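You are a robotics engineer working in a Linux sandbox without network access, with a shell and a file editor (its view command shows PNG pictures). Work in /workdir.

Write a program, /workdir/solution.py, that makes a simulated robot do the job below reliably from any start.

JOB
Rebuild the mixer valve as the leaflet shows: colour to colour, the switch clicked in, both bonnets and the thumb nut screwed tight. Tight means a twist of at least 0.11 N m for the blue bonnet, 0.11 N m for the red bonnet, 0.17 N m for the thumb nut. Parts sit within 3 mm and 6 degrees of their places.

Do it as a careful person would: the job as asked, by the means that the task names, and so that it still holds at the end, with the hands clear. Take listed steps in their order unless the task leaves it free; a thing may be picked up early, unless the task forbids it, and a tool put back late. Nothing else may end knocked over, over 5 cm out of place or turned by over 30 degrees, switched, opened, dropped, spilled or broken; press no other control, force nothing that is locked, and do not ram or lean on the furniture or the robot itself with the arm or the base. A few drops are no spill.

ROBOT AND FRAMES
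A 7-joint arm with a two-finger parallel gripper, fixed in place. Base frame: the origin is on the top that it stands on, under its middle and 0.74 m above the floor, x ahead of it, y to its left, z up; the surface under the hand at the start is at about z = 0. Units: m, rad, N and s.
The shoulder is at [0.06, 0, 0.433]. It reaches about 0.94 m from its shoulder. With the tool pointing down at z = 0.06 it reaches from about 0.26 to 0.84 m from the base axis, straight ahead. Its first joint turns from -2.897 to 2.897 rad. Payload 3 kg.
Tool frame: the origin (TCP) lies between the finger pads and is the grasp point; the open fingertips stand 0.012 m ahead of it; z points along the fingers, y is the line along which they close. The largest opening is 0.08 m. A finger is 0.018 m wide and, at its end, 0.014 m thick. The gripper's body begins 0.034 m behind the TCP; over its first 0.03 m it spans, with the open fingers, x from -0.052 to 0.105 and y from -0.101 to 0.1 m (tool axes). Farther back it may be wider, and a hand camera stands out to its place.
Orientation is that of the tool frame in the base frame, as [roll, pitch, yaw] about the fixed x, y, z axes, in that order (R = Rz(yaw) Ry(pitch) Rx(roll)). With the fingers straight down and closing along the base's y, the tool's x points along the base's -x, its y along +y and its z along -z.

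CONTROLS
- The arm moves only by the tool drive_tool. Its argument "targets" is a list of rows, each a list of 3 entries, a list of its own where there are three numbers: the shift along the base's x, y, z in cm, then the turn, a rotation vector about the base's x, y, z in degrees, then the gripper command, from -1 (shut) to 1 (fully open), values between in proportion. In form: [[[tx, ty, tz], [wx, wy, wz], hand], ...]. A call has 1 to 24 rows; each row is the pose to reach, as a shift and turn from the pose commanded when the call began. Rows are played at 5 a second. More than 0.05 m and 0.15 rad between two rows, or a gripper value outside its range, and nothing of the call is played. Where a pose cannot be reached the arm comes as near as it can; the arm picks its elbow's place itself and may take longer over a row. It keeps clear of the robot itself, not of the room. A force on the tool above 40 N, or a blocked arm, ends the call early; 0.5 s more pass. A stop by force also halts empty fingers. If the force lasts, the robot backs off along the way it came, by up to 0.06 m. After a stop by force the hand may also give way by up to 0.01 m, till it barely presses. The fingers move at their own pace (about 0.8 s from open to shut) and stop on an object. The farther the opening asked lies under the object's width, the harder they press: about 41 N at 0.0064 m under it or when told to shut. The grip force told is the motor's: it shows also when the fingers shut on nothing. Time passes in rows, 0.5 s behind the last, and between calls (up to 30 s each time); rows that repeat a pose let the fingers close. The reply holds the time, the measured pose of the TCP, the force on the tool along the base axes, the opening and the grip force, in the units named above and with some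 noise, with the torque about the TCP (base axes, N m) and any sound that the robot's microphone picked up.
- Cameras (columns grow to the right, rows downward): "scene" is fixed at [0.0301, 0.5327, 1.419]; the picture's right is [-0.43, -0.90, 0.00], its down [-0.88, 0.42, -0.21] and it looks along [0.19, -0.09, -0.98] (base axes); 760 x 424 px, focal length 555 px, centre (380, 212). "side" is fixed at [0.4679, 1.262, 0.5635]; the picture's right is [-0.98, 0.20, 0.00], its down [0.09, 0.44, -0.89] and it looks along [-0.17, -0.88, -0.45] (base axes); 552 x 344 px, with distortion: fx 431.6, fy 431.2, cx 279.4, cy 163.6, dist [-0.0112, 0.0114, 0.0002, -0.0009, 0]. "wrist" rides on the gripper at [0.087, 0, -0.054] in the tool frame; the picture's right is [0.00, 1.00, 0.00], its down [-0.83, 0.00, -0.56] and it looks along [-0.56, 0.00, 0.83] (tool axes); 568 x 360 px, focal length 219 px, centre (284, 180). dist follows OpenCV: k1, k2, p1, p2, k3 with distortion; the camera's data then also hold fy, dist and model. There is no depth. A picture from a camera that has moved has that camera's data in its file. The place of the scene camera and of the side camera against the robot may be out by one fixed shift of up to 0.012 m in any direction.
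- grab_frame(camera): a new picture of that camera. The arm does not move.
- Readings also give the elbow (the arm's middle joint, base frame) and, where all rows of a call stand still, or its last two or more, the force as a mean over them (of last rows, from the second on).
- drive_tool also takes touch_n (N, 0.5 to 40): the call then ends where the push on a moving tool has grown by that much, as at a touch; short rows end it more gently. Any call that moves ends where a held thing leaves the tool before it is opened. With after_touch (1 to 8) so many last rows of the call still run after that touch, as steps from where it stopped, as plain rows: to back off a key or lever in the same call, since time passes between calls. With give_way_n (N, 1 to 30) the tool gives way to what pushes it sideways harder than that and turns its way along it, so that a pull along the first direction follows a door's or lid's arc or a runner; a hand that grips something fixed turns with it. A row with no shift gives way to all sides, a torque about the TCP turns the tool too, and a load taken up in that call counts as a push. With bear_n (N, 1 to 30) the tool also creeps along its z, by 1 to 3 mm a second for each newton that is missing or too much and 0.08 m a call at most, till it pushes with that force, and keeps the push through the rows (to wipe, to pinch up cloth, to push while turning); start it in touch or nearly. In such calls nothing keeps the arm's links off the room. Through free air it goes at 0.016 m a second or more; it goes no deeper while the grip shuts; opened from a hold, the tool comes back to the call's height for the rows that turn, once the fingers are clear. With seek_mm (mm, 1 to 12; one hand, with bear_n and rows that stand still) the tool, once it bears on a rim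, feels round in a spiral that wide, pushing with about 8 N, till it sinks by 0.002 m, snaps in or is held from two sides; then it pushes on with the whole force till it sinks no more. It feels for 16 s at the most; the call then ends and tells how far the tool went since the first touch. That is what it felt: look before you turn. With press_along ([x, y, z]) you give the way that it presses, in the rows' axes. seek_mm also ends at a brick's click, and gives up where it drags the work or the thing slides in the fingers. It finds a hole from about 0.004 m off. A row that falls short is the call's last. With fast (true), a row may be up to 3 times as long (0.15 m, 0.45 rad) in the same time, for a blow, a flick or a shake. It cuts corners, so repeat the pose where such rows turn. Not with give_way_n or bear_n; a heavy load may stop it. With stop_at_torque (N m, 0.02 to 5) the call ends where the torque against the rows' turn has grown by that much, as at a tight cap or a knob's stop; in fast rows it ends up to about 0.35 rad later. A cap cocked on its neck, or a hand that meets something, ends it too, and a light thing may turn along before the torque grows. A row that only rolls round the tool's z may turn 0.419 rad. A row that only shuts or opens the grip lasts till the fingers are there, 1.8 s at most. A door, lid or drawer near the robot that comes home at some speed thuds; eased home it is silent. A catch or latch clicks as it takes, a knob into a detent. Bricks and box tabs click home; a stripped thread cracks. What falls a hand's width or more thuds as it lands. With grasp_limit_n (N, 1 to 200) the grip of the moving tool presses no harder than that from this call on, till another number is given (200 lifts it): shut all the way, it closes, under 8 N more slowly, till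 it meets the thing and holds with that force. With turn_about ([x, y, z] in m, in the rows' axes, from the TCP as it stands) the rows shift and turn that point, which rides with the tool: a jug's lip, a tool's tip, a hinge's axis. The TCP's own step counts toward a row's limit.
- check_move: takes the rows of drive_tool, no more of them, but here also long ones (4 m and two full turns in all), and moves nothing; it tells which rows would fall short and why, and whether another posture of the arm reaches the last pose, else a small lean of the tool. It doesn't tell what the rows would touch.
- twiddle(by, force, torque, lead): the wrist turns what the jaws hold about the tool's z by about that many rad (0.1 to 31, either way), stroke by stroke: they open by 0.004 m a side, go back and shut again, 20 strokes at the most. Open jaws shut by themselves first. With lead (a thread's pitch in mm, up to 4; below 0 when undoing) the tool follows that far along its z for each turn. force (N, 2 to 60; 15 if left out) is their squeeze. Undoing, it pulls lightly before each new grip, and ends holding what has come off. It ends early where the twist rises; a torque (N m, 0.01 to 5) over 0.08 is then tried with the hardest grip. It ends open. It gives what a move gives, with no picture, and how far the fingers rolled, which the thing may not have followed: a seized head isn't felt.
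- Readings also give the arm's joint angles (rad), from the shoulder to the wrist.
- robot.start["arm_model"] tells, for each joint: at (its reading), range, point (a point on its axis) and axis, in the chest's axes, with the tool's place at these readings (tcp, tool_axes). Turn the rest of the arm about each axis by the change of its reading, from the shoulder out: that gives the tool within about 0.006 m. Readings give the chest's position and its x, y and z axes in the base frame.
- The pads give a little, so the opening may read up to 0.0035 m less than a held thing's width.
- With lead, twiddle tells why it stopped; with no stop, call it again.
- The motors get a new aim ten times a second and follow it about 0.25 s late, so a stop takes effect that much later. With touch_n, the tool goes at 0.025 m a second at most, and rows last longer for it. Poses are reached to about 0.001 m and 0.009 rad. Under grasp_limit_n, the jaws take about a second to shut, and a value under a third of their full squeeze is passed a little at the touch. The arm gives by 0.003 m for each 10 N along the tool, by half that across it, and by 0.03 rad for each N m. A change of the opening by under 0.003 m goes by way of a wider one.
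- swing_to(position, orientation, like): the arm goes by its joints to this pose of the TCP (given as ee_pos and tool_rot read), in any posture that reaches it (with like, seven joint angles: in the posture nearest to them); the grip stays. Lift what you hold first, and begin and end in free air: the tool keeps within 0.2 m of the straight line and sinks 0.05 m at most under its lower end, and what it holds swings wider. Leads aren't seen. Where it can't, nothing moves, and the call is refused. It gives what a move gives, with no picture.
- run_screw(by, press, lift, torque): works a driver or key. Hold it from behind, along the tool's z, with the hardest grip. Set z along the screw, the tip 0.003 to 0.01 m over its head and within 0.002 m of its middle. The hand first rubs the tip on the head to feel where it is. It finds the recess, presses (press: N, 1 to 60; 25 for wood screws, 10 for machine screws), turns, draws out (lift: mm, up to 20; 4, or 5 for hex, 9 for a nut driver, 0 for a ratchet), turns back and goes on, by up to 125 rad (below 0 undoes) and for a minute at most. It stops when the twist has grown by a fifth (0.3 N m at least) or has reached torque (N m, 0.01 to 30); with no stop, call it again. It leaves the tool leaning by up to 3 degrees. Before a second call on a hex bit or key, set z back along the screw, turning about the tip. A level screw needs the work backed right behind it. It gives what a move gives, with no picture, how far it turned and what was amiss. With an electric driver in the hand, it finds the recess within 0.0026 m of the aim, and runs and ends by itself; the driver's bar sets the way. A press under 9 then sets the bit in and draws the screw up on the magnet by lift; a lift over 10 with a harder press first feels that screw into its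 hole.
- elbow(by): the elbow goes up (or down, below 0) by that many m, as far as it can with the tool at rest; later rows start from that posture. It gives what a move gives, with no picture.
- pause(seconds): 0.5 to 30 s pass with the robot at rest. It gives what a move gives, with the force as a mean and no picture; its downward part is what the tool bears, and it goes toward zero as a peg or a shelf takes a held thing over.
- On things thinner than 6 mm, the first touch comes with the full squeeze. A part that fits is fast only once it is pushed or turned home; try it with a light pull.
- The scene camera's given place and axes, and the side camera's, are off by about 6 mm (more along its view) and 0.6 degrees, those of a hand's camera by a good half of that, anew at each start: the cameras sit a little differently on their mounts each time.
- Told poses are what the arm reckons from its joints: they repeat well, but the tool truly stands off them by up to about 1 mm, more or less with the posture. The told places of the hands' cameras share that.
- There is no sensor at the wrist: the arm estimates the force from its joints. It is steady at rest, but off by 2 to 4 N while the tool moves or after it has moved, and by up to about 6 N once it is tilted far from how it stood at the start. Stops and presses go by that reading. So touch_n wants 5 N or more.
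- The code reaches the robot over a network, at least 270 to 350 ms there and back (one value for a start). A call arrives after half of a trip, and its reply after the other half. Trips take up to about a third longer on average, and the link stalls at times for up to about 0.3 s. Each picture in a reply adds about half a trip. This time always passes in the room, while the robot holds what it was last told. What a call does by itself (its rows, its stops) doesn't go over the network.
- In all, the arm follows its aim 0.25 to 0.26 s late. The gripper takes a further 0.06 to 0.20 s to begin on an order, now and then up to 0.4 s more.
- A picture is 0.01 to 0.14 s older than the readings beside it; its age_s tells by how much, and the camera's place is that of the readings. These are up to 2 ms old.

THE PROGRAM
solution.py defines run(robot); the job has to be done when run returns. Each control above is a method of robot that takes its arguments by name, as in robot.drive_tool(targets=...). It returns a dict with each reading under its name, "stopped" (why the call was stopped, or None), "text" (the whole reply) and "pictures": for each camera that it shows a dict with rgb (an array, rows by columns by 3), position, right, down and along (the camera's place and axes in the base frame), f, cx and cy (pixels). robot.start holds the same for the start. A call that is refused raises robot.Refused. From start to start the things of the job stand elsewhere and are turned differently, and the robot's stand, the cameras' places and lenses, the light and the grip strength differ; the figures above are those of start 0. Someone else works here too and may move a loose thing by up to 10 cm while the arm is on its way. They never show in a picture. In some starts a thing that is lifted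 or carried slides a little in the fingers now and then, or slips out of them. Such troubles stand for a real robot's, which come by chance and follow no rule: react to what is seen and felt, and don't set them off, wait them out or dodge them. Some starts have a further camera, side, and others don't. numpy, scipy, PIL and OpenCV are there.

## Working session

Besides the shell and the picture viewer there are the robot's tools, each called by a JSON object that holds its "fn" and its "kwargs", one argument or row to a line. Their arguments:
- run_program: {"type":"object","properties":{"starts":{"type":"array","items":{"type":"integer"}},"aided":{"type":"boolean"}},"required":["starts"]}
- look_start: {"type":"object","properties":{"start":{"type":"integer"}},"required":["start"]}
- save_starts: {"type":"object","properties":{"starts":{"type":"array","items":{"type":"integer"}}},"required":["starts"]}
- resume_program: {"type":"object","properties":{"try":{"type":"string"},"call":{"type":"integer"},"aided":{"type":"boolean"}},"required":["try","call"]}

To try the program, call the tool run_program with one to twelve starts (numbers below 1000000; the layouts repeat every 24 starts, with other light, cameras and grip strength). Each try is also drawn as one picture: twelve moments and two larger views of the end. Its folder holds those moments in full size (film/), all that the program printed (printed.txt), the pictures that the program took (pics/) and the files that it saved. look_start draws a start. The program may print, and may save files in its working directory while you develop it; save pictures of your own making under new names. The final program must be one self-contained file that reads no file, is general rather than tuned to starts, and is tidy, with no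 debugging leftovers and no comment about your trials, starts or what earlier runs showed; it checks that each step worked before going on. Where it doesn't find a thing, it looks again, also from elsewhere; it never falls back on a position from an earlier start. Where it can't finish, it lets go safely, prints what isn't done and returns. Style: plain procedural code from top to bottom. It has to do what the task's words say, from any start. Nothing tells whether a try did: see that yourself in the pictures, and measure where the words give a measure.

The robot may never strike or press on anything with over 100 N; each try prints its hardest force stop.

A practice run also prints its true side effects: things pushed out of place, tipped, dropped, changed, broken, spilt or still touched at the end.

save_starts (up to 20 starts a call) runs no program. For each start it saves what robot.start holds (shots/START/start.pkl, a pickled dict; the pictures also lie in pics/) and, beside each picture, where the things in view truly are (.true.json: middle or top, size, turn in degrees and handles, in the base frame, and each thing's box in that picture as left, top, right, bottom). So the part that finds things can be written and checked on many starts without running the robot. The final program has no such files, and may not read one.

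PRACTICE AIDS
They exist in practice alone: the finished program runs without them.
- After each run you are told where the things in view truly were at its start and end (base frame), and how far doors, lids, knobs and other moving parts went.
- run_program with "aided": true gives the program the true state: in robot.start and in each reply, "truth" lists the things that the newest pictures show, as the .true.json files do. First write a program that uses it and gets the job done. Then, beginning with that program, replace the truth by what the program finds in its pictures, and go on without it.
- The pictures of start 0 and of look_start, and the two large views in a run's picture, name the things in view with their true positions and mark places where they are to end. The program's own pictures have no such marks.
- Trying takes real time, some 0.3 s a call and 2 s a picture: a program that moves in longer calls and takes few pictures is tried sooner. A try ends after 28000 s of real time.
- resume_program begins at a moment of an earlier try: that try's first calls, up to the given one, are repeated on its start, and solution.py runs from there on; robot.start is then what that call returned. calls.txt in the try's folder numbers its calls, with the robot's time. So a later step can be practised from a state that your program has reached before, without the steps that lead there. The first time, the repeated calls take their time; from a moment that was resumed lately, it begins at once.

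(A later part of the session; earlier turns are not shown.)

```bash
cd /workdir && ls -la . src tools dev tmp | head -120 && wc -l src/*.py && cat src/1_head.py src/2_arm.py
```

```text
.:
total 116
drwxr-xr-x 11 agent agent  4096 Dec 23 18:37 .
drwxr-xr-x 22 root  root   4096 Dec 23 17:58 ..
drwxr-xr-x  2 agent agent  4096 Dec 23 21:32 __pycache__
drwxr-xr-x  2 agent agent  4096 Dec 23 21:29 dev
drwxr-xr-x  2 agent agent  4096 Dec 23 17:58 pics
drwxr-xr-x 49 agent agent  4096 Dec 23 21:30 runs
drwxr-xr-x 26 agent agent  4096 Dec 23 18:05 shots
-rw-r--r--  1 agent agent 66503 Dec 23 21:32 solution.py
drwxr-xr-x  2 agent agent  4096 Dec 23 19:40 src
drwxr-xr-x  3 agent agent  4096 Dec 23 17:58 start0
drwxr-xr-x  2 agent agent  4096 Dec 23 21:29 tmp
drwxr-xr-x  3 agent agent  4096 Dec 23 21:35 tools

dev:
total 32
drwxr-xr-x  2 agent agent 4096 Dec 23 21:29 .
drwxr-xr-x 11 agent agent 4096 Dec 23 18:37 ..
-rw-r--r--  1 agent agent 1864 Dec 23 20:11 a1.py
-rw-r--r--  1 agent agent  985 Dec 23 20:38 a2.py
-rw-r--r--  1 agent agent  796 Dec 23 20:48 a3.py
-rw-r--r--  1 agent agent 1111 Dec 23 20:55 b1.py
-rw-r--r--  1 agent agent   91 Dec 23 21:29 peek.py
-rw-r--r--  1 agent agent  617 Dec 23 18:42 survey.py

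src:
total 92
drwxr-xr-x  2 agent agent  4096 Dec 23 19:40 .
drwxr-xr-x 11 agent agent  4096 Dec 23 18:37 ..
-rw-r--r--  1 agent agent 10806 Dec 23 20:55 1_head.py
-rw-r--r--  1 agent agent 12674 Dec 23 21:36 2_arm.py
-rw-r--r--  1 agent agent  7920 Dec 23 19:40 3_see.py
-rw-r--r--  1 agent agent  7786 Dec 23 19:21 4_room.py
-rw-r--r--  1 agent agent 10320 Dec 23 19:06 5_survey.py
-rw-r--r--  1 agent agent  4687 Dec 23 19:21 6_grasp.py
-rw-r--r--  1 agent agent  7064 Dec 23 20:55 7_take.py
-rw-r--r--  1 agent agent  6108 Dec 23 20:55 8_fit.py
-rw-r--r--  1 agent agent  1795 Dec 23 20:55 9_run.py

tmp:
total 16876
drwxr-xr-x  2 agent agent    4096 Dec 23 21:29 .
drwxr-xr-x 11 agent agent    4096 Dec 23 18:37 ..
-rw-r--r--  1 agent agent 1274549 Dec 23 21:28 a.png
-rw-r--r--  1 agent agent 3828748 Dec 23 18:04 all_scene.png
-rw-r--r--  1 agent agent 3855643 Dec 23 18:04 all_side.png
-rw-r--r--  1 agent agent 4025479 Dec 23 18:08 all_wrist.png
-rw-r--r--  1 agent agent 3984608 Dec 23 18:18 b.png
-rw-r--r--  1 agent agent    4767 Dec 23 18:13 ba0.py
-rw-r--r--  1 agent agent    5278 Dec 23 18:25 ba1.py
-rw-r--r--  1 agent agent    5306 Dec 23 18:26 ba2.py
-rw-r--r--  1 agent agent  111505 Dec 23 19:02 found.pkl
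-rw-r--r--  1 agent agent    7898 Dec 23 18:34 layouts.pkl
-rw-r--r--  1 agent agent     467 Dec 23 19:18 o0.txt
-rw-r--r--  1 agent agent     582 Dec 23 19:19 o1.txt
-rw-r--r--  1 agent agent   67614 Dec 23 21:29 sol_021.py
-rw-r--r--  1 agent agent    1337 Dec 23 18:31 t1.py
-rw-r--r--  1 agent agent    1346 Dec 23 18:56 t10.py
-rw-r--r--  1 agent agent     943 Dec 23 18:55 t11.py
-rw-r--r--  1 agent agent     195 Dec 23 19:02 t12.py
-rw-r--r--  1 agent agent     812 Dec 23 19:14 t13.py
-rw-r--r--  1 agent agent    1279 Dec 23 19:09 t14.py
-rw-r--r--  1 agent agent     941 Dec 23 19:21 t15.py
-rw-r--r--  1 agent agent     318 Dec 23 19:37 t16.py
-rw-r--r--  1 agent agent     337 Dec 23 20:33 t17.py
-rw-r--r--  1 agent agent    1295 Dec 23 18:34 t2.py
-rw-r--r--  1 agent agent     903 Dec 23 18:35 t3.py
-rw-r--r--  1 agent agent     817 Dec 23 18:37 t4.py
-rw-r--r--  1 agent agent    1028 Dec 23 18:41 t5.py
-rw-r--r--  1 agent agent     571 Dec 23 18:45 t6.py
-rw-r--r--  1 agent agent     511 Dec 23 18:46 t7.py
-rw-r--r--  1 agent agent     402 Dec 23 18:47 t8.py
-rw-r--r--  1 agent agent     943 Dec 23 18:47 t9.py

tools:
total 56
drwxr-xr-x  3 agent agent 4096 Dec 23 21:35 .
drwxr-xr-x 11 agent agent 4096 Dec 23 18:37 ..
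drwxr-xr-x  2 agent agent 4096 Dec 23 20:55 __pycache__
-rwxr-xr-x  1 agent agent  159 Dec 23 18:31 build.sh
-rw-r--r--  1 agent agent  733 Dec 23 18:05 cam.py
-rw-r--r--  1 agent agent 2509 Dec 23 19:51 data.py
-rw-r--r--  1 agent agent 3112 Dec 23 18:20 dev.py
-rw-r--r--  1 agent agent  976 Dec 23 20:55 devlib.py
-rw-r--r--  1 agent agent 1873 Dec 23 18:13 eng0.py
-rw-r--r--  1 agent agent 1244 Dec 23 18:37 fake.py
-rw-r--r--  1 agent agent 1267 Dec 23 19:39 rec.py
-rw-r--r--  1 agent agent 1597 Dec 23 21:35 stats.py
-rw-r--r--  1 agent agent  241 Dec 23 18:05 truth.py
-rw-r--r--  1 agent agent  265 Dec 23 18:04 zoom.py
  259 src/1_head.py
  276 src/2_arm.py
  162 src/3_see.py
  146 src/4_room.py
  203 src/5_survey.py
   81 src/6_grasp.py
  146 src/7_take.py
  133 src/8_fit.py
   47 src/9_run.py
 1453 total
"""Rebuild the mixer valve as its leaflet shows.

The hand camera finds the valve body, the leaflet and the loose parts by fitting their
known shapes to the edges in its pictures. Each part is then fetched, measured in the
fingers, fitted by touch and looked at again. Lengths are in mm, poses are 4 x 4 matrices.
"""
import itertools
import re
from types import SimpleNamespace

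import cv2
import numpy as np
from scipy.optimize import least_squares, linear_sum_assignment
from scipy.spatial.transform import Rotation

W = SimpleNamespace()  # what is known about the robot and the bench
UP = np.array([0.0, 0.0, 1.0])


def dev(*what):  # DEV
    with open("dev.txt", "a") as f:  # DEV
        print("[%d %.0f]" % (getattr(W.robot, "n", 0), W.reply.get("time_s", 0)), *what, file=f)  # DEV


class Trouble(Exception):
    """A step did not work."""


class NoWay(Trouble):
    """The arm can't get there; nothing has moved."""


# ---------------------------------------------------------------- poses

def pose(x=0.0, y=0.0, z=0.0, yaw=0.0):
    c, s = np.cos(yaw), np.sin(yaw)
    return np.array([[c, -s, 0, x], [s, c, 0, y], [0, 0, 1, z], [0, 0, 0, 1.0]])


def motion(six):
    """The pose for a shift (first three numbers) and a rotation vector (last three)."""
    T = pose(*six[:3])
    T[:3, :3] = cv2.Rodrigues(np.array(six[3:], float))[0]
    return T


def inverse(T):
    return np.linalg.inv(T)


def carry(T, points):
    return np.asarray(points) @ T[:3, :3].T + T[:3, 3]


def shifted(T, shift):
    return pose(*shift) @ T


def yaw_of(T):
    return np.arctan2(T[1, 0], T[0, 0])


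def turn_between(A, B):
    return Rotation.from_matrix(B[:3, :3] @ A[:3, :3].T).as_rotvec()


def apart(A, B):
    return np.linalg.norm(A[:3, 3] - B[:3, 3])


def unit(v):
    return v / np.linalg.norm(v, axis=-1, keepdims=True)


def hand_pose(point, yaw, lean=0.0):
    """Fingers down, the camera toward yaw; a lean above 0 lifts the camera's side."""
    return pose(*point, yaw) @ np.diag([1.0, -1, -1, 1]) @ motion([0, 0, 0, 0, lean, 0])


# ---------------------------------------------------------------- shapes

def rod(radius, z0, z1, bore=0.0, x=0.0, y=0.0):
    return ("rod", x, y, z0, z1, radius, bore)


def box(x0, x1, y0, y1, z0, z1):
    return ("box", np.array([x0, y0, z0], float), np.array([x1, y1, z1], float))


def socket(x, y, half_x, half_y, height, wall=3.0):
    x0, x1, y0, y1 = x - half_x, x + half_x, y - half_y, y + half_y
    return [box(x0 - wall, x0, y0 - wall, y1 + wall, 0, height), box(x1, x1 + wall, y0 - wall, y1 + wall, 0, height),
            box(x0, x1, y0 - wall, y0, 0, height), box(x0, x1, y1, y1 + wall, 0, height)]


# The valve's frame lies on its top face at the foot of the stud, x toward the red side.
DECK = 90.0
RING = {"red": (19.5, 0.0), "blue": (-19.5, 0.0)}
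NECK = {"red": (17.0, -58.0), "blue": (-17.0, -100.1)}
SWITCH_SOCKET = (-22.0, -48.0)
TILE_SOCKET = (0.0, -133.1)
VALVE_MARKS = ([rod(14.9, 0, 7.5, 6.65, *at) for at in RING.values()]
               + [rod(13.1, 0, 10.55, 10.0, *at) for at in NECK.values()]
               + [rod(19.3, -0.1, 0.05, 0, *at) for at in NECK.values()]
               + socket(*SWITCH_SOCKET, 6.45, 14.5, 6.5) + socket(*TILE_SOCKET, 22.5, 5.5, 7.7))
VALVE_BLOCK, VALVE_STUD = [box(-38, 38, -144, 22, -30, 0)], [rod(3, 0, 54)]
VALVE = VALVE_MARKS + VALVE_BLOCK + VALVE_STUD + [
    box(-30, 30, -30, 10, -DECK, -30), box(-60, 60, -48, 28, -DECK, 6 - DECK), rod(17, 25 - DECK, -30, 0, 0, -110)]

# The leaflet's frame lies in the middle of its lower edge, z up the sheet, y into it.
LEAFLET_HALF, LEAFLET_HEIGHT, LEAFLET_LEAN = 215.0, 300.0, np.radians(30)
LEAFLET = [box(-LEAFLET_HALF, LEAFLET_HALF, 0, 3, 0, LEAFLET_HEIGHT)]

PLATE = [box(-187, 157, -122, 222, 68, 100), rod(135, 0, 68)]
COLUMN = [rod(78, 100, 430, 0, 60, 0), box(-95, 60, -95, 95, 100, 240), rod(35, 100, 1500, 0, -140, 172)]

SHAPES = {
    "switch": [box(-14, 14, -6, 6, 0, 22), box(-4, 4, -3.5, 3.5, 22, 23)],
    "sleeve": [rod(9.5, 0, 30, 6.7)],
    "piston": [rod(6, 0, 18)],
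    "spring": [rod(5.8, 0, 18, 4.2)],
    "bonnet": [rod(16.3, 0, 8), rod(13.5, 8, 40)],
    "core": [rod(6, 0, 30)],
    "tube": [rod(8.4, 0, 32), rod(4.2, 32, 38)],
    "coil": [rod(15, 0, 32, 9)],
    "yoke": [box(-39, 39, -13, 13, 12, 17), box(-39, -36, -13, 13, 0, 12), box(36, 39, -13, 13, 0, 12),
             rod(5.2, 16.9, 17.05, 0, -19.5), rod(5.2, 16.9, 17.05, 0, 19.5), rod(3.4, 16.9, 17.05)],
    "nut": [rod(12.5, 4, 14, 3), rod(8, 0, 4)],
    "tile": [box(-22, 22, -5, 5, 0, 28)],
}

# For each part: how many there are, its look (red, blue, brightness, hollow top; see tint_of), the slack of
# those numbers, and how clearly its outline shows.
LOOKS = {
    "switch": (1, (0.29, -0.12, -0.58, 0), (0.06, 0.1, 0.3, 1), 0.6),
    "sleeve": (2, (0.40, 0.02, -0.13, 1.65), (0.05, 0.04, 0.2, 0.4), 0.62),
    "piston": (2, (0.26, 0.09, 0.52, -0.13), (0.04, 0.04, 0.16, 0.08), 0.52),
    "spring": (2, (0.23, 0.11, 0.06, 0.33), (0.04, 0.04, 0.22, 0.2), 0.3),
    "red bonnet": (1, (1.24, 0.03, -0.34, -0.03), (0.2, 0.07, 0.25, 0.1), 0.68),
    "blue bonnet": (1, (-0.14, 0.63, -0.2, -0.03), (0.12, 0.12, 0.25, 0.1), 0.62),
    "core": (2, (0.14, 0.08, 0.02, -0.2), (0.06, 0.05, 0.3, 0.2), 0.5),
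    "tube": (2, (0.42, -0.84, -0.44, -0.14), (0.08, 0.18, 0.3, 0.3), 0.6),
    "red coil": (1, (1.15, -0.02, -0.64, 1.55), (0.22, 0.07, 0.25, 0.4), 0.72),
    "blue coil": (1, (-0.11, 0.61, -0.54, 1.55), (0.12, 0.13, 0.25, 0.4), 0.68),
    "yoke": (1, (0.26, 0.13, 0.18, 0), (0.04, 0.04, 0.4, 1), 0.58),
    "nut": (1, (0.48, -0.79, -0.19, 0.8), (0.08, 0.2, 0.45, 0.45), 0.66),
    "tile": (1, (0.53, -0.08, -0.5, 0), (0.1, 0.08, 0.2, 1), 0.6),
}
# For each kind of part: the TCP's height over its foot when it is held for fitting, and its width there.
HOLDS = {"switch": (23.5, 12), "sleeve": (28, 19), "piston": (21, 12), "spring": (22, 12), "bonnet": (38, 27),
         "core": (33, 12), "tube": (32, 17), "coil": (30, 30), "yoke": (16, 26), "nut": (15.5, 25), "tile": (25, 10)}
SLIGHT = ("piston", "spring", "core")  # small and grey, so the most easily mistaken
SURE = 22.0


def kind_of(name):
    return name.split()[-1]


def shape_of(name):
    return SHAPES[kind_of(name)]


def is_round(part):
    return part.shape[0][0] == "rod"


def finger_shape(opening):
    g = opening / 2
    right = [(9, g, g + 14, -7, 12), (10, g + 4, g + 21, -20, -7), (11, g + 11, g + 27, -34, -20)]
    return ([box(-x, x, y0, y1, z0, z1) for x, y0, y1, z0, z1 in right]
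            + [box(-x, x, -y1, -y0, z0, z1) for x, y0, y1, z0, z1 in right])


PALM = [box(-21, 21, -101, 101, -60, -34), box(-27, 27, -102, 102, -105, -60), box(-52, -27, -16, 16, -82, -44),
        box(72, 104, -15, 15, -80, -49), box(27, 72, -5, 5, -92, -68), box(-36, 36, -88, 100, -138, -105)]


def distance_to(shape, P):
    """How far the points lie outside a shape (below 0: inside); bores count as filled."""
    best = np.full(len(P), np.inf)
    for solid in shape:
        if solid[0] == "box":
            d = np.maximum(solid[1] - P, P - solid[2])
        else:
            _, x, y, z0, z1, radius, _ = solid
            d = np.c_[np.hypot(P[:, 0] - x, P[:, 1] - y) - radius, np.maximum(z0 - P[:, 2], P[:, 2] - z1)]
        best = np.minimum(best, np.linalg.norm(np.maximum(d, 0), axis=1) + np.minimum(d.max(1), 0))
    return best


def skin(shape, step):
    """Points all over the outside of a shape."""
    points = []
    for solid in shape:
        if solid[0] == "box":
            axes = [np.linspace(a, b, int((b - a) / step) + 2) for a, b in zip(solid[1], solid[2])]
            grid = np.stack(np.meshgrid(*axes), -1).reshape(-1, 3)
            points.append(grid[((grid == solid[1]) | (grid == solid[2])).any(1)])
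        else:
            _, x, y, z0, z1, radius, _ = solid
            a, z = np.meshgrid(np.linspace(0, 2 * np.pi, int(6.3 * radius / step) + 7)[1:],
                               np.linspace(z0, z1, int((z1 - z0) / step) + 2))
            points.append(np.c_[x + radius * np.cos(a.ravel()), y + radius * np.sin(a.ravel()), z.ravel()])
    return np.vstack(points)


def hidden_by(shape, P, eye, skip=0.12):
    """Which points have a solid of the shape between them and the eye."""
    D = eye - P
    D[np.abs(D) < 1e-9] = 1e-9
    hidden = np.zeros(len(P), bool)
    for solid in shape:
        if solid[0] == "box":
            a, b = (solid[1] + skip - P) / D, (solid[2] - skip - P) / D
            hidden |= np.maximum(np.minimum(a, b).max(1), 0) < np.minimum(np.maximum(a, b).min(1), 1)
            continue
        _, x, y, z0, z1, radius, bore = solid
        if z1 - z0 < 2 * skip:
            continue
        a, b = (z0 + skip - P[:, 2]) / D[:, 2], (z1 - skip - P[:, 2]) / D[:, 2]
        px, py = P[:, 0] - x, P[:, 1] - y
        dd = D[:, 0] ** 2 + D[:, 1] ** 2
        middle = -(px * D[:, 0] + py * D[:, 1]) / dd
        miss = px ** 2 + py ** 2 - middle ** 2 * dd
        outer = np.sqrt(np.maximum((radius - skip) ** 2 - miss, 0) / dd)
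        inner = np.sqrt(np.maximum((bore + skip) ** 2 * (bore > 0) - miss, 0) / dd)
        enter = np.maximum(np.maximum(np.minimum(a, b), middle - outer), 0)
        leave = np.minimum(np.minimum(np.maximum(a, b), middle + outer), 1)
        hidden |= (enter < leave) & ((enter < middle - inner) | (leave > middle + inner))
    return hidden


def edges_of(shape, eye, step):
    """Points on the rims, corners and flanks of a shape as seen from the eye, with their tangents."""
    points, tangents, lines = [], [], []
    for solid in shape:
        if solid[0] == "box":
            corners = [np.where(k, solid[2], solid[1]) for k in itertools.product((0, 1), repeat=3)]
            lines += [(corners[i], corners[i | k]) for i in range(8) for k in (1, 2, 4) if not i & k]
            continue
        _, x, y, z0, z1, radius, bore = solid
        for r, z in itertools.product((radius, bore), (z0, z1) if z1 - z0 > 0.5 else (z1,)):
            a = np.linspace(0, 2 * np.pi, int(6.3 * r / step), endpoint=False)
            points.append(np.c_[x + r * np.cos(a), y + r * np.sin(a), z + 0 * a])
            tangents.append(np.c_[-np.sin(a), np.cos(a), 0 * a])
        reach = np.hypot(eye[0] - x, eye[1] - y)
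        if reach > radius:
            for a in np.arctan2(eye[1] - y, eye[0] - x) + np.arccos(radius / reach) * np.array([-1, 1]):
                foot = np.array([x + radius * np.cos(a), y + radius * np.sin(a), z0])
                lines.append((foot, foot + UP * (z1 - z0)))
    for a, b in lines:
        count = int(np.linalg.norm(b - a) / step) - 1
        if count > 1:
            points.append(a + (b - a) * (np.arange(count)[:, None] + 1) / (count + 1))
            tangents.append(np.tile(unit(b - a), (count, 1)))
    return np.vstack(points), np.vstack(tangents)


# ---------------------------------------------------------------- the arm's model

def learn_arm(start):
    model, chest = start["arm_model"], np.array(start["chest position"])
    W.joint_zero = np.array(model["at"])
    W.joint_range = np.array(model["range"]) + [0.06, -0.06]
    W.joint_range[3, 0] = 0.52  # the elbow never straightens fully
    W.joint_points = (np.array(model["point"]) + chest) * 1000
    W.joint_axes = unit(np.array(model["axis"]))
    W.tool_zero = pose(*(np.array(model["tcp"]) + chest) * 1000)
    W.tool_zero[:3, :3] = Rotation.from_matrix(np.array(model["tool_axes"]).T).as_matrix()
    W.shoulder = W.joint_points[0]


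def forward(Q):
    """Tool poses, joint places and joint axes for rows of joint angles."""
    R, t = np.tile(np.eye(3), (len(Q), 1, 1)), np.zeros((len(Q), 3))
    points, axes = [], []
    for j, (point, axis) in enumerate(zip(W.joint_points, W.joint_axes)):
        points.append(R @ point + t)
        axes.append(R @ axis)
        K, a = np.cross(np.eye(3), axis), (Q[:, j] - W.joint_zero[j])[:, None, None]
        R = R @ (np.eye(3) + np.sin(a) * K + (1 - np.cos(a)) * (K @ K))
        t = points[-1] - R @ point
    T = np.tile(np.eye(4), (len(Q), 1, 1))
    T[:, :3, :3], T[:, :3, 3] = R, t
    return T @ W.tool_zero, np.stack(points, 1), np.stack(axes, 1)


def bearing(point):
    return np.arctan2(point[..., 1] - W.shoulder[1], point[..., 0] - W.shoulder[0])


def span(point):
    return np.hypot(point[..., 1] - W.shoulder[1], point[..., 0] - W.shoulder[0])


def postures(T, seed=None, swivel=0.0):
    """Joint angles for tool poses, and which of the poses they reach; the elbow is up, or swivelled aside (-1 to 1)."""
    T = np.array(T)
    aside = np.outer(np.broadcast_to(swivel, len(T)), [1.5, 0, -0.8, 0, 0.9, 0, 0])
    if seed is None:
        Q = np.tile([0, 0.5, 0, 2.1, 0, 0.6, 0], (len(T), 1))
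        Q[:, 0], Q[:, 1] = bearing(T[:, :3, 3]), 0.5 + 0.8 * np.abs(swivel)
        Q[:, 6] = (Q[:, 0] + np.pi - np.arctan2(T[:, 0, 1], -T[:, 1, 1]) + 3.93) % (2 * np.pi) - 3.93
        Q += aside
    else:
        Q = np.broadcast_to(seed, (len(T), 7)).copy()
    for step in range(45 if seed is None else 20):
        now, points, axes = forward(Q)
        turn = Rotation.from_matrix(T[:, :3, :3] @ now[:, :3, :3].transpose(0, 2, 1)).as_rotvec()
        error = np.c_[(T - now)[:, :3, 3] / 200, turn]
        J = np.concatenate([np.cross(axes, now[:, None, :3, 3] - points) / 200, axes], 2)
        back = J @ np.linalg.inv(J.transpose(0, 2, 1) @ J + 4e-4 * np.eye(6))
        ease = (aside - Q) * [0, 0, 0.5, 0, 0.05, 0, 0] * (seed is None and step < 35)
        change = ease + np.einsum("nij,nj->ni", back, error - np.einsum("nij,ni->nj", J, ease))
        change *= np.minimum(1, 0.4 / (np.abs(change).max(1, keepdims=True) + 1e-9))
        Q = np.clip(Q + change, *W.joint_range.T)
    return Q, (np.linalg.norm(error, axis=1) < 0.004) & (np.abs(Q[:, 2]) < 1.0)


def hand_points(opening):
    points = [skin(finger_shape(opening), 7), skin(PALM, 11)]
    if W.held is not None:
        points.append(carry(W.grip, skin(W.held.shape, 7)))
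    return np.vstack(points)


def room_round(cloud, things, radii=0.0, enough=30.0):
    """For each row of points, or of balls with those radii, its least distance from the things."""
    flat = cloud.reshape(-1, 3).astype(np.float32)
    radii = np.broadcast_to(radii, cloud.shape[:2]).ravel()
    low, room = flat[:, 2] - radii, np.full(len(flat), enough)
    for thing in things:
        lo, hi = bounds(thing)
        near = np.flatnonzero(low < hi[2] + enough)
        for k in (0, 1):
            near = near[np.abs(flat[near, k] - (lo[k] + hi[k]) / 2) - radii[near] < (hi[k] - lo[k]) / 2 + enough]
        if len(near):
            gap = distance_to(thing.shape, carry(inverse(thing.pose), flat[near])) - radii[near] - thing.berth
            room[near] = np.minimum(room[near], gap)
    return room.reshape(cloud.shape[:2]).min(1)


def clouds(T, points):
    return points @ T[:, :3, :3].transpose(0, 2, 1) + T[:, None, :3, 3]


def clearance(T, Q, points, things, enough=30.0):
    """For each pose, the least room between the hand or wrist and the bench, the stand or the things."""
    T = np.array(T)
    _, joints, axes = forward(Q)
    wrist, elbow, across = joints[:, 5], joints[:, 3], axes[:, 5]
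    balls = [(T[:, :3, 3] - T[:, :3, 2] * back, 46) for back in (145, 180, 220)]
    balls += [(wrist + across * side, 62) for side in (-35, 30, 90)]
    balls += [(wrist + (elbow - wrist) * k + across * side, 62) for k, side in ((0.2, 80), (0.2, 0), (0.4, 55), (0.4, 0), (0.7, 0))]
    cloud = np.concatenate([clouds(T, points), np.stack([centre for centre, _ in balls], 1)], 1)
    radii = np.r_[np.zeros(len(points)), [radius for _, radius in balls]]
    return np.minimum((cloud[..., 2] - radii).min(1) + 4, room_round(cloud, W.stand + things, radii, enough))


def bounds(thing):
    corners = carry(thing.pose, thing.hull)
    return corners.min(0), corners.max(0)


def make_thing(name, shape, T, berth=0.0, **more):
    """Something in the room; the hand gives it a further berth of so many mm."""
    return SimpleNamespace(name=name, shape=shape, pose=T, berth=berth, hull=skin(shape, 1e4 if berth else 6), **more)


def all_things(but=None):
    return [t for t in W.fixtures + W.fitted + W.loose if t is not but and t is not W.held]


# ---------------------------------------------------------------- moving

CARRY = 50.0  # a carried part's foot stays this far over the bench, above any other part


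def read_pose(reply):
    T = pose(*np.array(reply["ee_pos"]) * 1000)
    T[:3, :3] = Rotation.from_euler("xyz", reply["tool_rot"]).as_matrix()
    return T


def note(reply):
    """Take over the readings of a reply; tells why the call was stopped, if it was."""
    W.tool = W.aim = shifted(read_pose(reply), W.bias)
    W.joints = np.array(reply["joint angles"])
    W.width = reply["grip_width"] * 1000
    W.force = np.array(reply["contact_force"])
    W.reply = reply
    if "heard" in reply["text"] or reply["stopped"]:  # DEV
        dev("    !", reply.get("heard"), (reply["stopped"] or "")[:60])  # DEV
    for sound in re.findall("snap|pop", str(reply.get("heard"))):
        W.clicked = sound == "snap"
    if W.held is not None and (W.width < 1.5 or "left the tool" in reply["text"]):
        part, W.held = W.held, None
        part.pose = W.tool @ W.grip
        W.lost.append(part)
        dev("  slip at", carry(inverse(W.valve.pose), part.pose[:3, 3]), "after %.1f s" % (reply["time_s"] - W.taken_at))
        raise Trouble(f"the {part.name} slipped out of the fingers")
    return reply["stopped"]


def line(start, goal, step):
    """Poses on the straight way to a goal, at most step mm apart."""
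    shift, turn = (goal - start)[:3, 3], turn_between(start, goal)
    count = int(max(np.linalg.norm(shift) / step, np.linalg.norm(turn) / 0.125)) + 1
    path = np.array([motion(np.r_[0, 0, 0, turn * k / count]) @ start for k in range(1, count + 1)])
    path[:, :3, 3] = np.linspace(start[:3, 3], goal[:3, 3], count + 1)[1:]
    return list(path)


def follow(path, **more):
    """Drive the tool through poses, one a row; tells why it stopped short, if it did."""
    for poses in (path[k:k + 24] for k in range(0, len(path), 24)):
        rows = [[list((T - W.aim)[:3, 3] / 10), list(np.degrees(turn_between(W.aim, T))), W.opening / 40 - 1] for T in poses]
        if stopped := note(W.robot.drive_tool(targets=rows, **more)):
            return stopped
        if "bear_n" not in more:
            W.aim = poses[-1]
    return None


def move(goal, step=15.0, rest=0, **more):
    return follow(line(W.aim, goal, step) + [goal] * rest, **more)


def set_fingers(opening):
    W.opening = float(np.clip(opening, 0, 80))
    return move(W.aim)


def swing_is_clear(a, b, points, things, margin):
    count = int(np.abs((b - a) * [1, 1, 0.5, 0.8, 0.4, 0.4, 0.2]).sum() * 30) + 4
    Q = a + (b - a) * np.linspace(0, 1, count)[:, None]
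    T = forward(Q)[0]
    path = T[:, :3, 3]
    off_line = np.linalg.norm(path - np.linspace(path[0], path[-1], count), axis=1)
    if off_line.max() > 150 or path[:, 2].min() < min(path[0, 2], path[-1, 2]) - 35:
        return False
    room = clearance(T, Q, points, things)
    from_ends = np.abs(Q - a).max(1), np.abs(Q - b).max(1)
    needed = np.minimum(room[0] + 25 * from_ends[0], room[-1] + 25 * from_ends[1]) - 2
    return bool((room >= np.minimum(needed, margin)).all())


def plan_swings(goal):
    """Joint angles to pass on the way to a posture, with room all along."""
    points, things = hand_points(max(W.opening, W.width)), all_things()
    if swing_is_clear(W.joints, goal, points, things, 18):
        return [goal]
    seeds, raised = [], []
    for share, height in itertools.product((0, 0.25, 0.5, 0.75, 1), (150, 200, 260, 350)):
        seeds.append(W.joints + (goal - W.joints) * share)
        T = forward(seeds[-1][None])[0][0]
        out = np.clip(span(T[:3, 3]), 150 + height * 0.5, 820 - height * 0.3)
        T[:2, 3] = W.shoulder[:2] + unit(T[:2, 3] - W.shoulder[:2]) * out
        T[2, 3] = max(T[2, 3], height)
        raised.append(T)
    Q, reached = postures(raised, np.array(seeds))
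    vias = list(Q[reached & (clearance(raised, Q, points, things) > 18)])
    nodes = [W.joints] + vias + [goal]
    routes = [(0, *middle, len(nodes) - 1) for n in (1, 2) for middle in itertools.permutations(range(1, len(nodes) - 1), n)]
    routes.sort(key=lambda route: sum(1 + np.linalg.norm(nodes[i] - nodes[j]) for i, j in itertools.pairwise(route)))
    clear = {}
    for route in routes:
        for leg in sorted(itertools.pairwise(route), key=lambda leg: clear.get(leg, True)):
            if leg not in clear:
                clear[leg] = swing_is_clear(nodes[leg[0]], nodes[leg[1]], points, things, 18)
            if not clear[leg]:
                break
        else:
            return [nodes[i] for i in route[1:]]
    raise NoWay("no clear way for the arm")


def travel(goal, joints):
    """Swing the arm round everything to a pose in free air."""
    legs = plan_swings(joints)
    for q in legs:
        T = goal if q is legs[-1] else forward(q[None])[0][0]
        try:
            stopped = note(W.robot.swing_to(position=list((T[:3, 3] - W.bias) / 1000), like=list(q),
                                            orientation=list(Rotation.from_matrix(T[:3, :3]).as_euler("xyz"))))
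        except W.robot.Refused as refusal:
            raise NoWay(f"the arm can't swing there: {refusal}")
        if stopped:
            raise Trouble(f"the arm stopped on its way: {stopped}")



def low_way(start, joints, goal, goal_joints):
    """Poses that take the held part from start to goal no higher than it must go to clear everything, or None."""
    count = int(max(apart(start, goal) / 20, np.abs(goal_joints - joints).max() / 0.11)) + 2
    Q = np.linspace(joints, goal_joints, count)
    T = forward(Q)[0]
    T[:, :3, 3] += np.linspace((start - T[0])[:3, 3], (goal - T[-1])[:3, 3], count)
    points, things = hand_points(W.width), all_things()
    ends = clearance([start, goal], Q[[0, -1]], points, things)
    needed = np.minimum(14, np.minimum(ends[0] + 3 * np.arange(count), ends[1] + 3 * np.arange(count)[::-1]) - 1)
    T[1:-1, 2, 3] += CARRY - clouds(T[1:-1] @ W.grip, W.held.hull)[..., 2].min(1)
    for _ in range(30):
        z = T[:, 2, 3]
        T[:, 2, 3] = np.minimum(np.maximum.accumulate(z), np.maximum.accumulate(z[::-1])[::-1])
        Q, reached = postures(T, Q)
        blocked = clearance(T, Q, points, things) < needed
        if not blocked.any():
            break
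        T[blocked, 2, 3] += 10
    z = np.pad(T[:, 2, 3], 1, "edge")
    T[:, 2, 3] = np.max([z[:-2], z[1:-1], z[2:]], 0)
    Q, reached = postures(T, Q)
    if reached.all() and (clearance(T, Q, points, things) >= needed - 2).all():
        return [start, *T, goal]
    return None


def carry_to(goal, joints):
    """Lift the held part and take it to a pose in free air, low and gently so that a fall would be a small one."""
    start = shifted(W.aim, W.way_out)
    corners = low_way(start, postures([start], W.joints)[0][0], goal, joints)
    dev("  carry", corners and np.array(corners)[:, 2, 3].round())
    path = line(W.aim, start, 15)
    for T in corners or []:
        if apart(path[-1], T) > 6 or np.linalg.norm(turn_between(path[-1], T)) > 0.04 or T is goal:
            path += line(path[-1], T, 26)
    W.way_out = np.zeros(3)
    if stopped := follow(path):
        raise Trouble(f"the arm stopped on its way: {stopped}")
    if corners is None or apart(W.tool, goal) > 4:
        travel(goal, joints)
```

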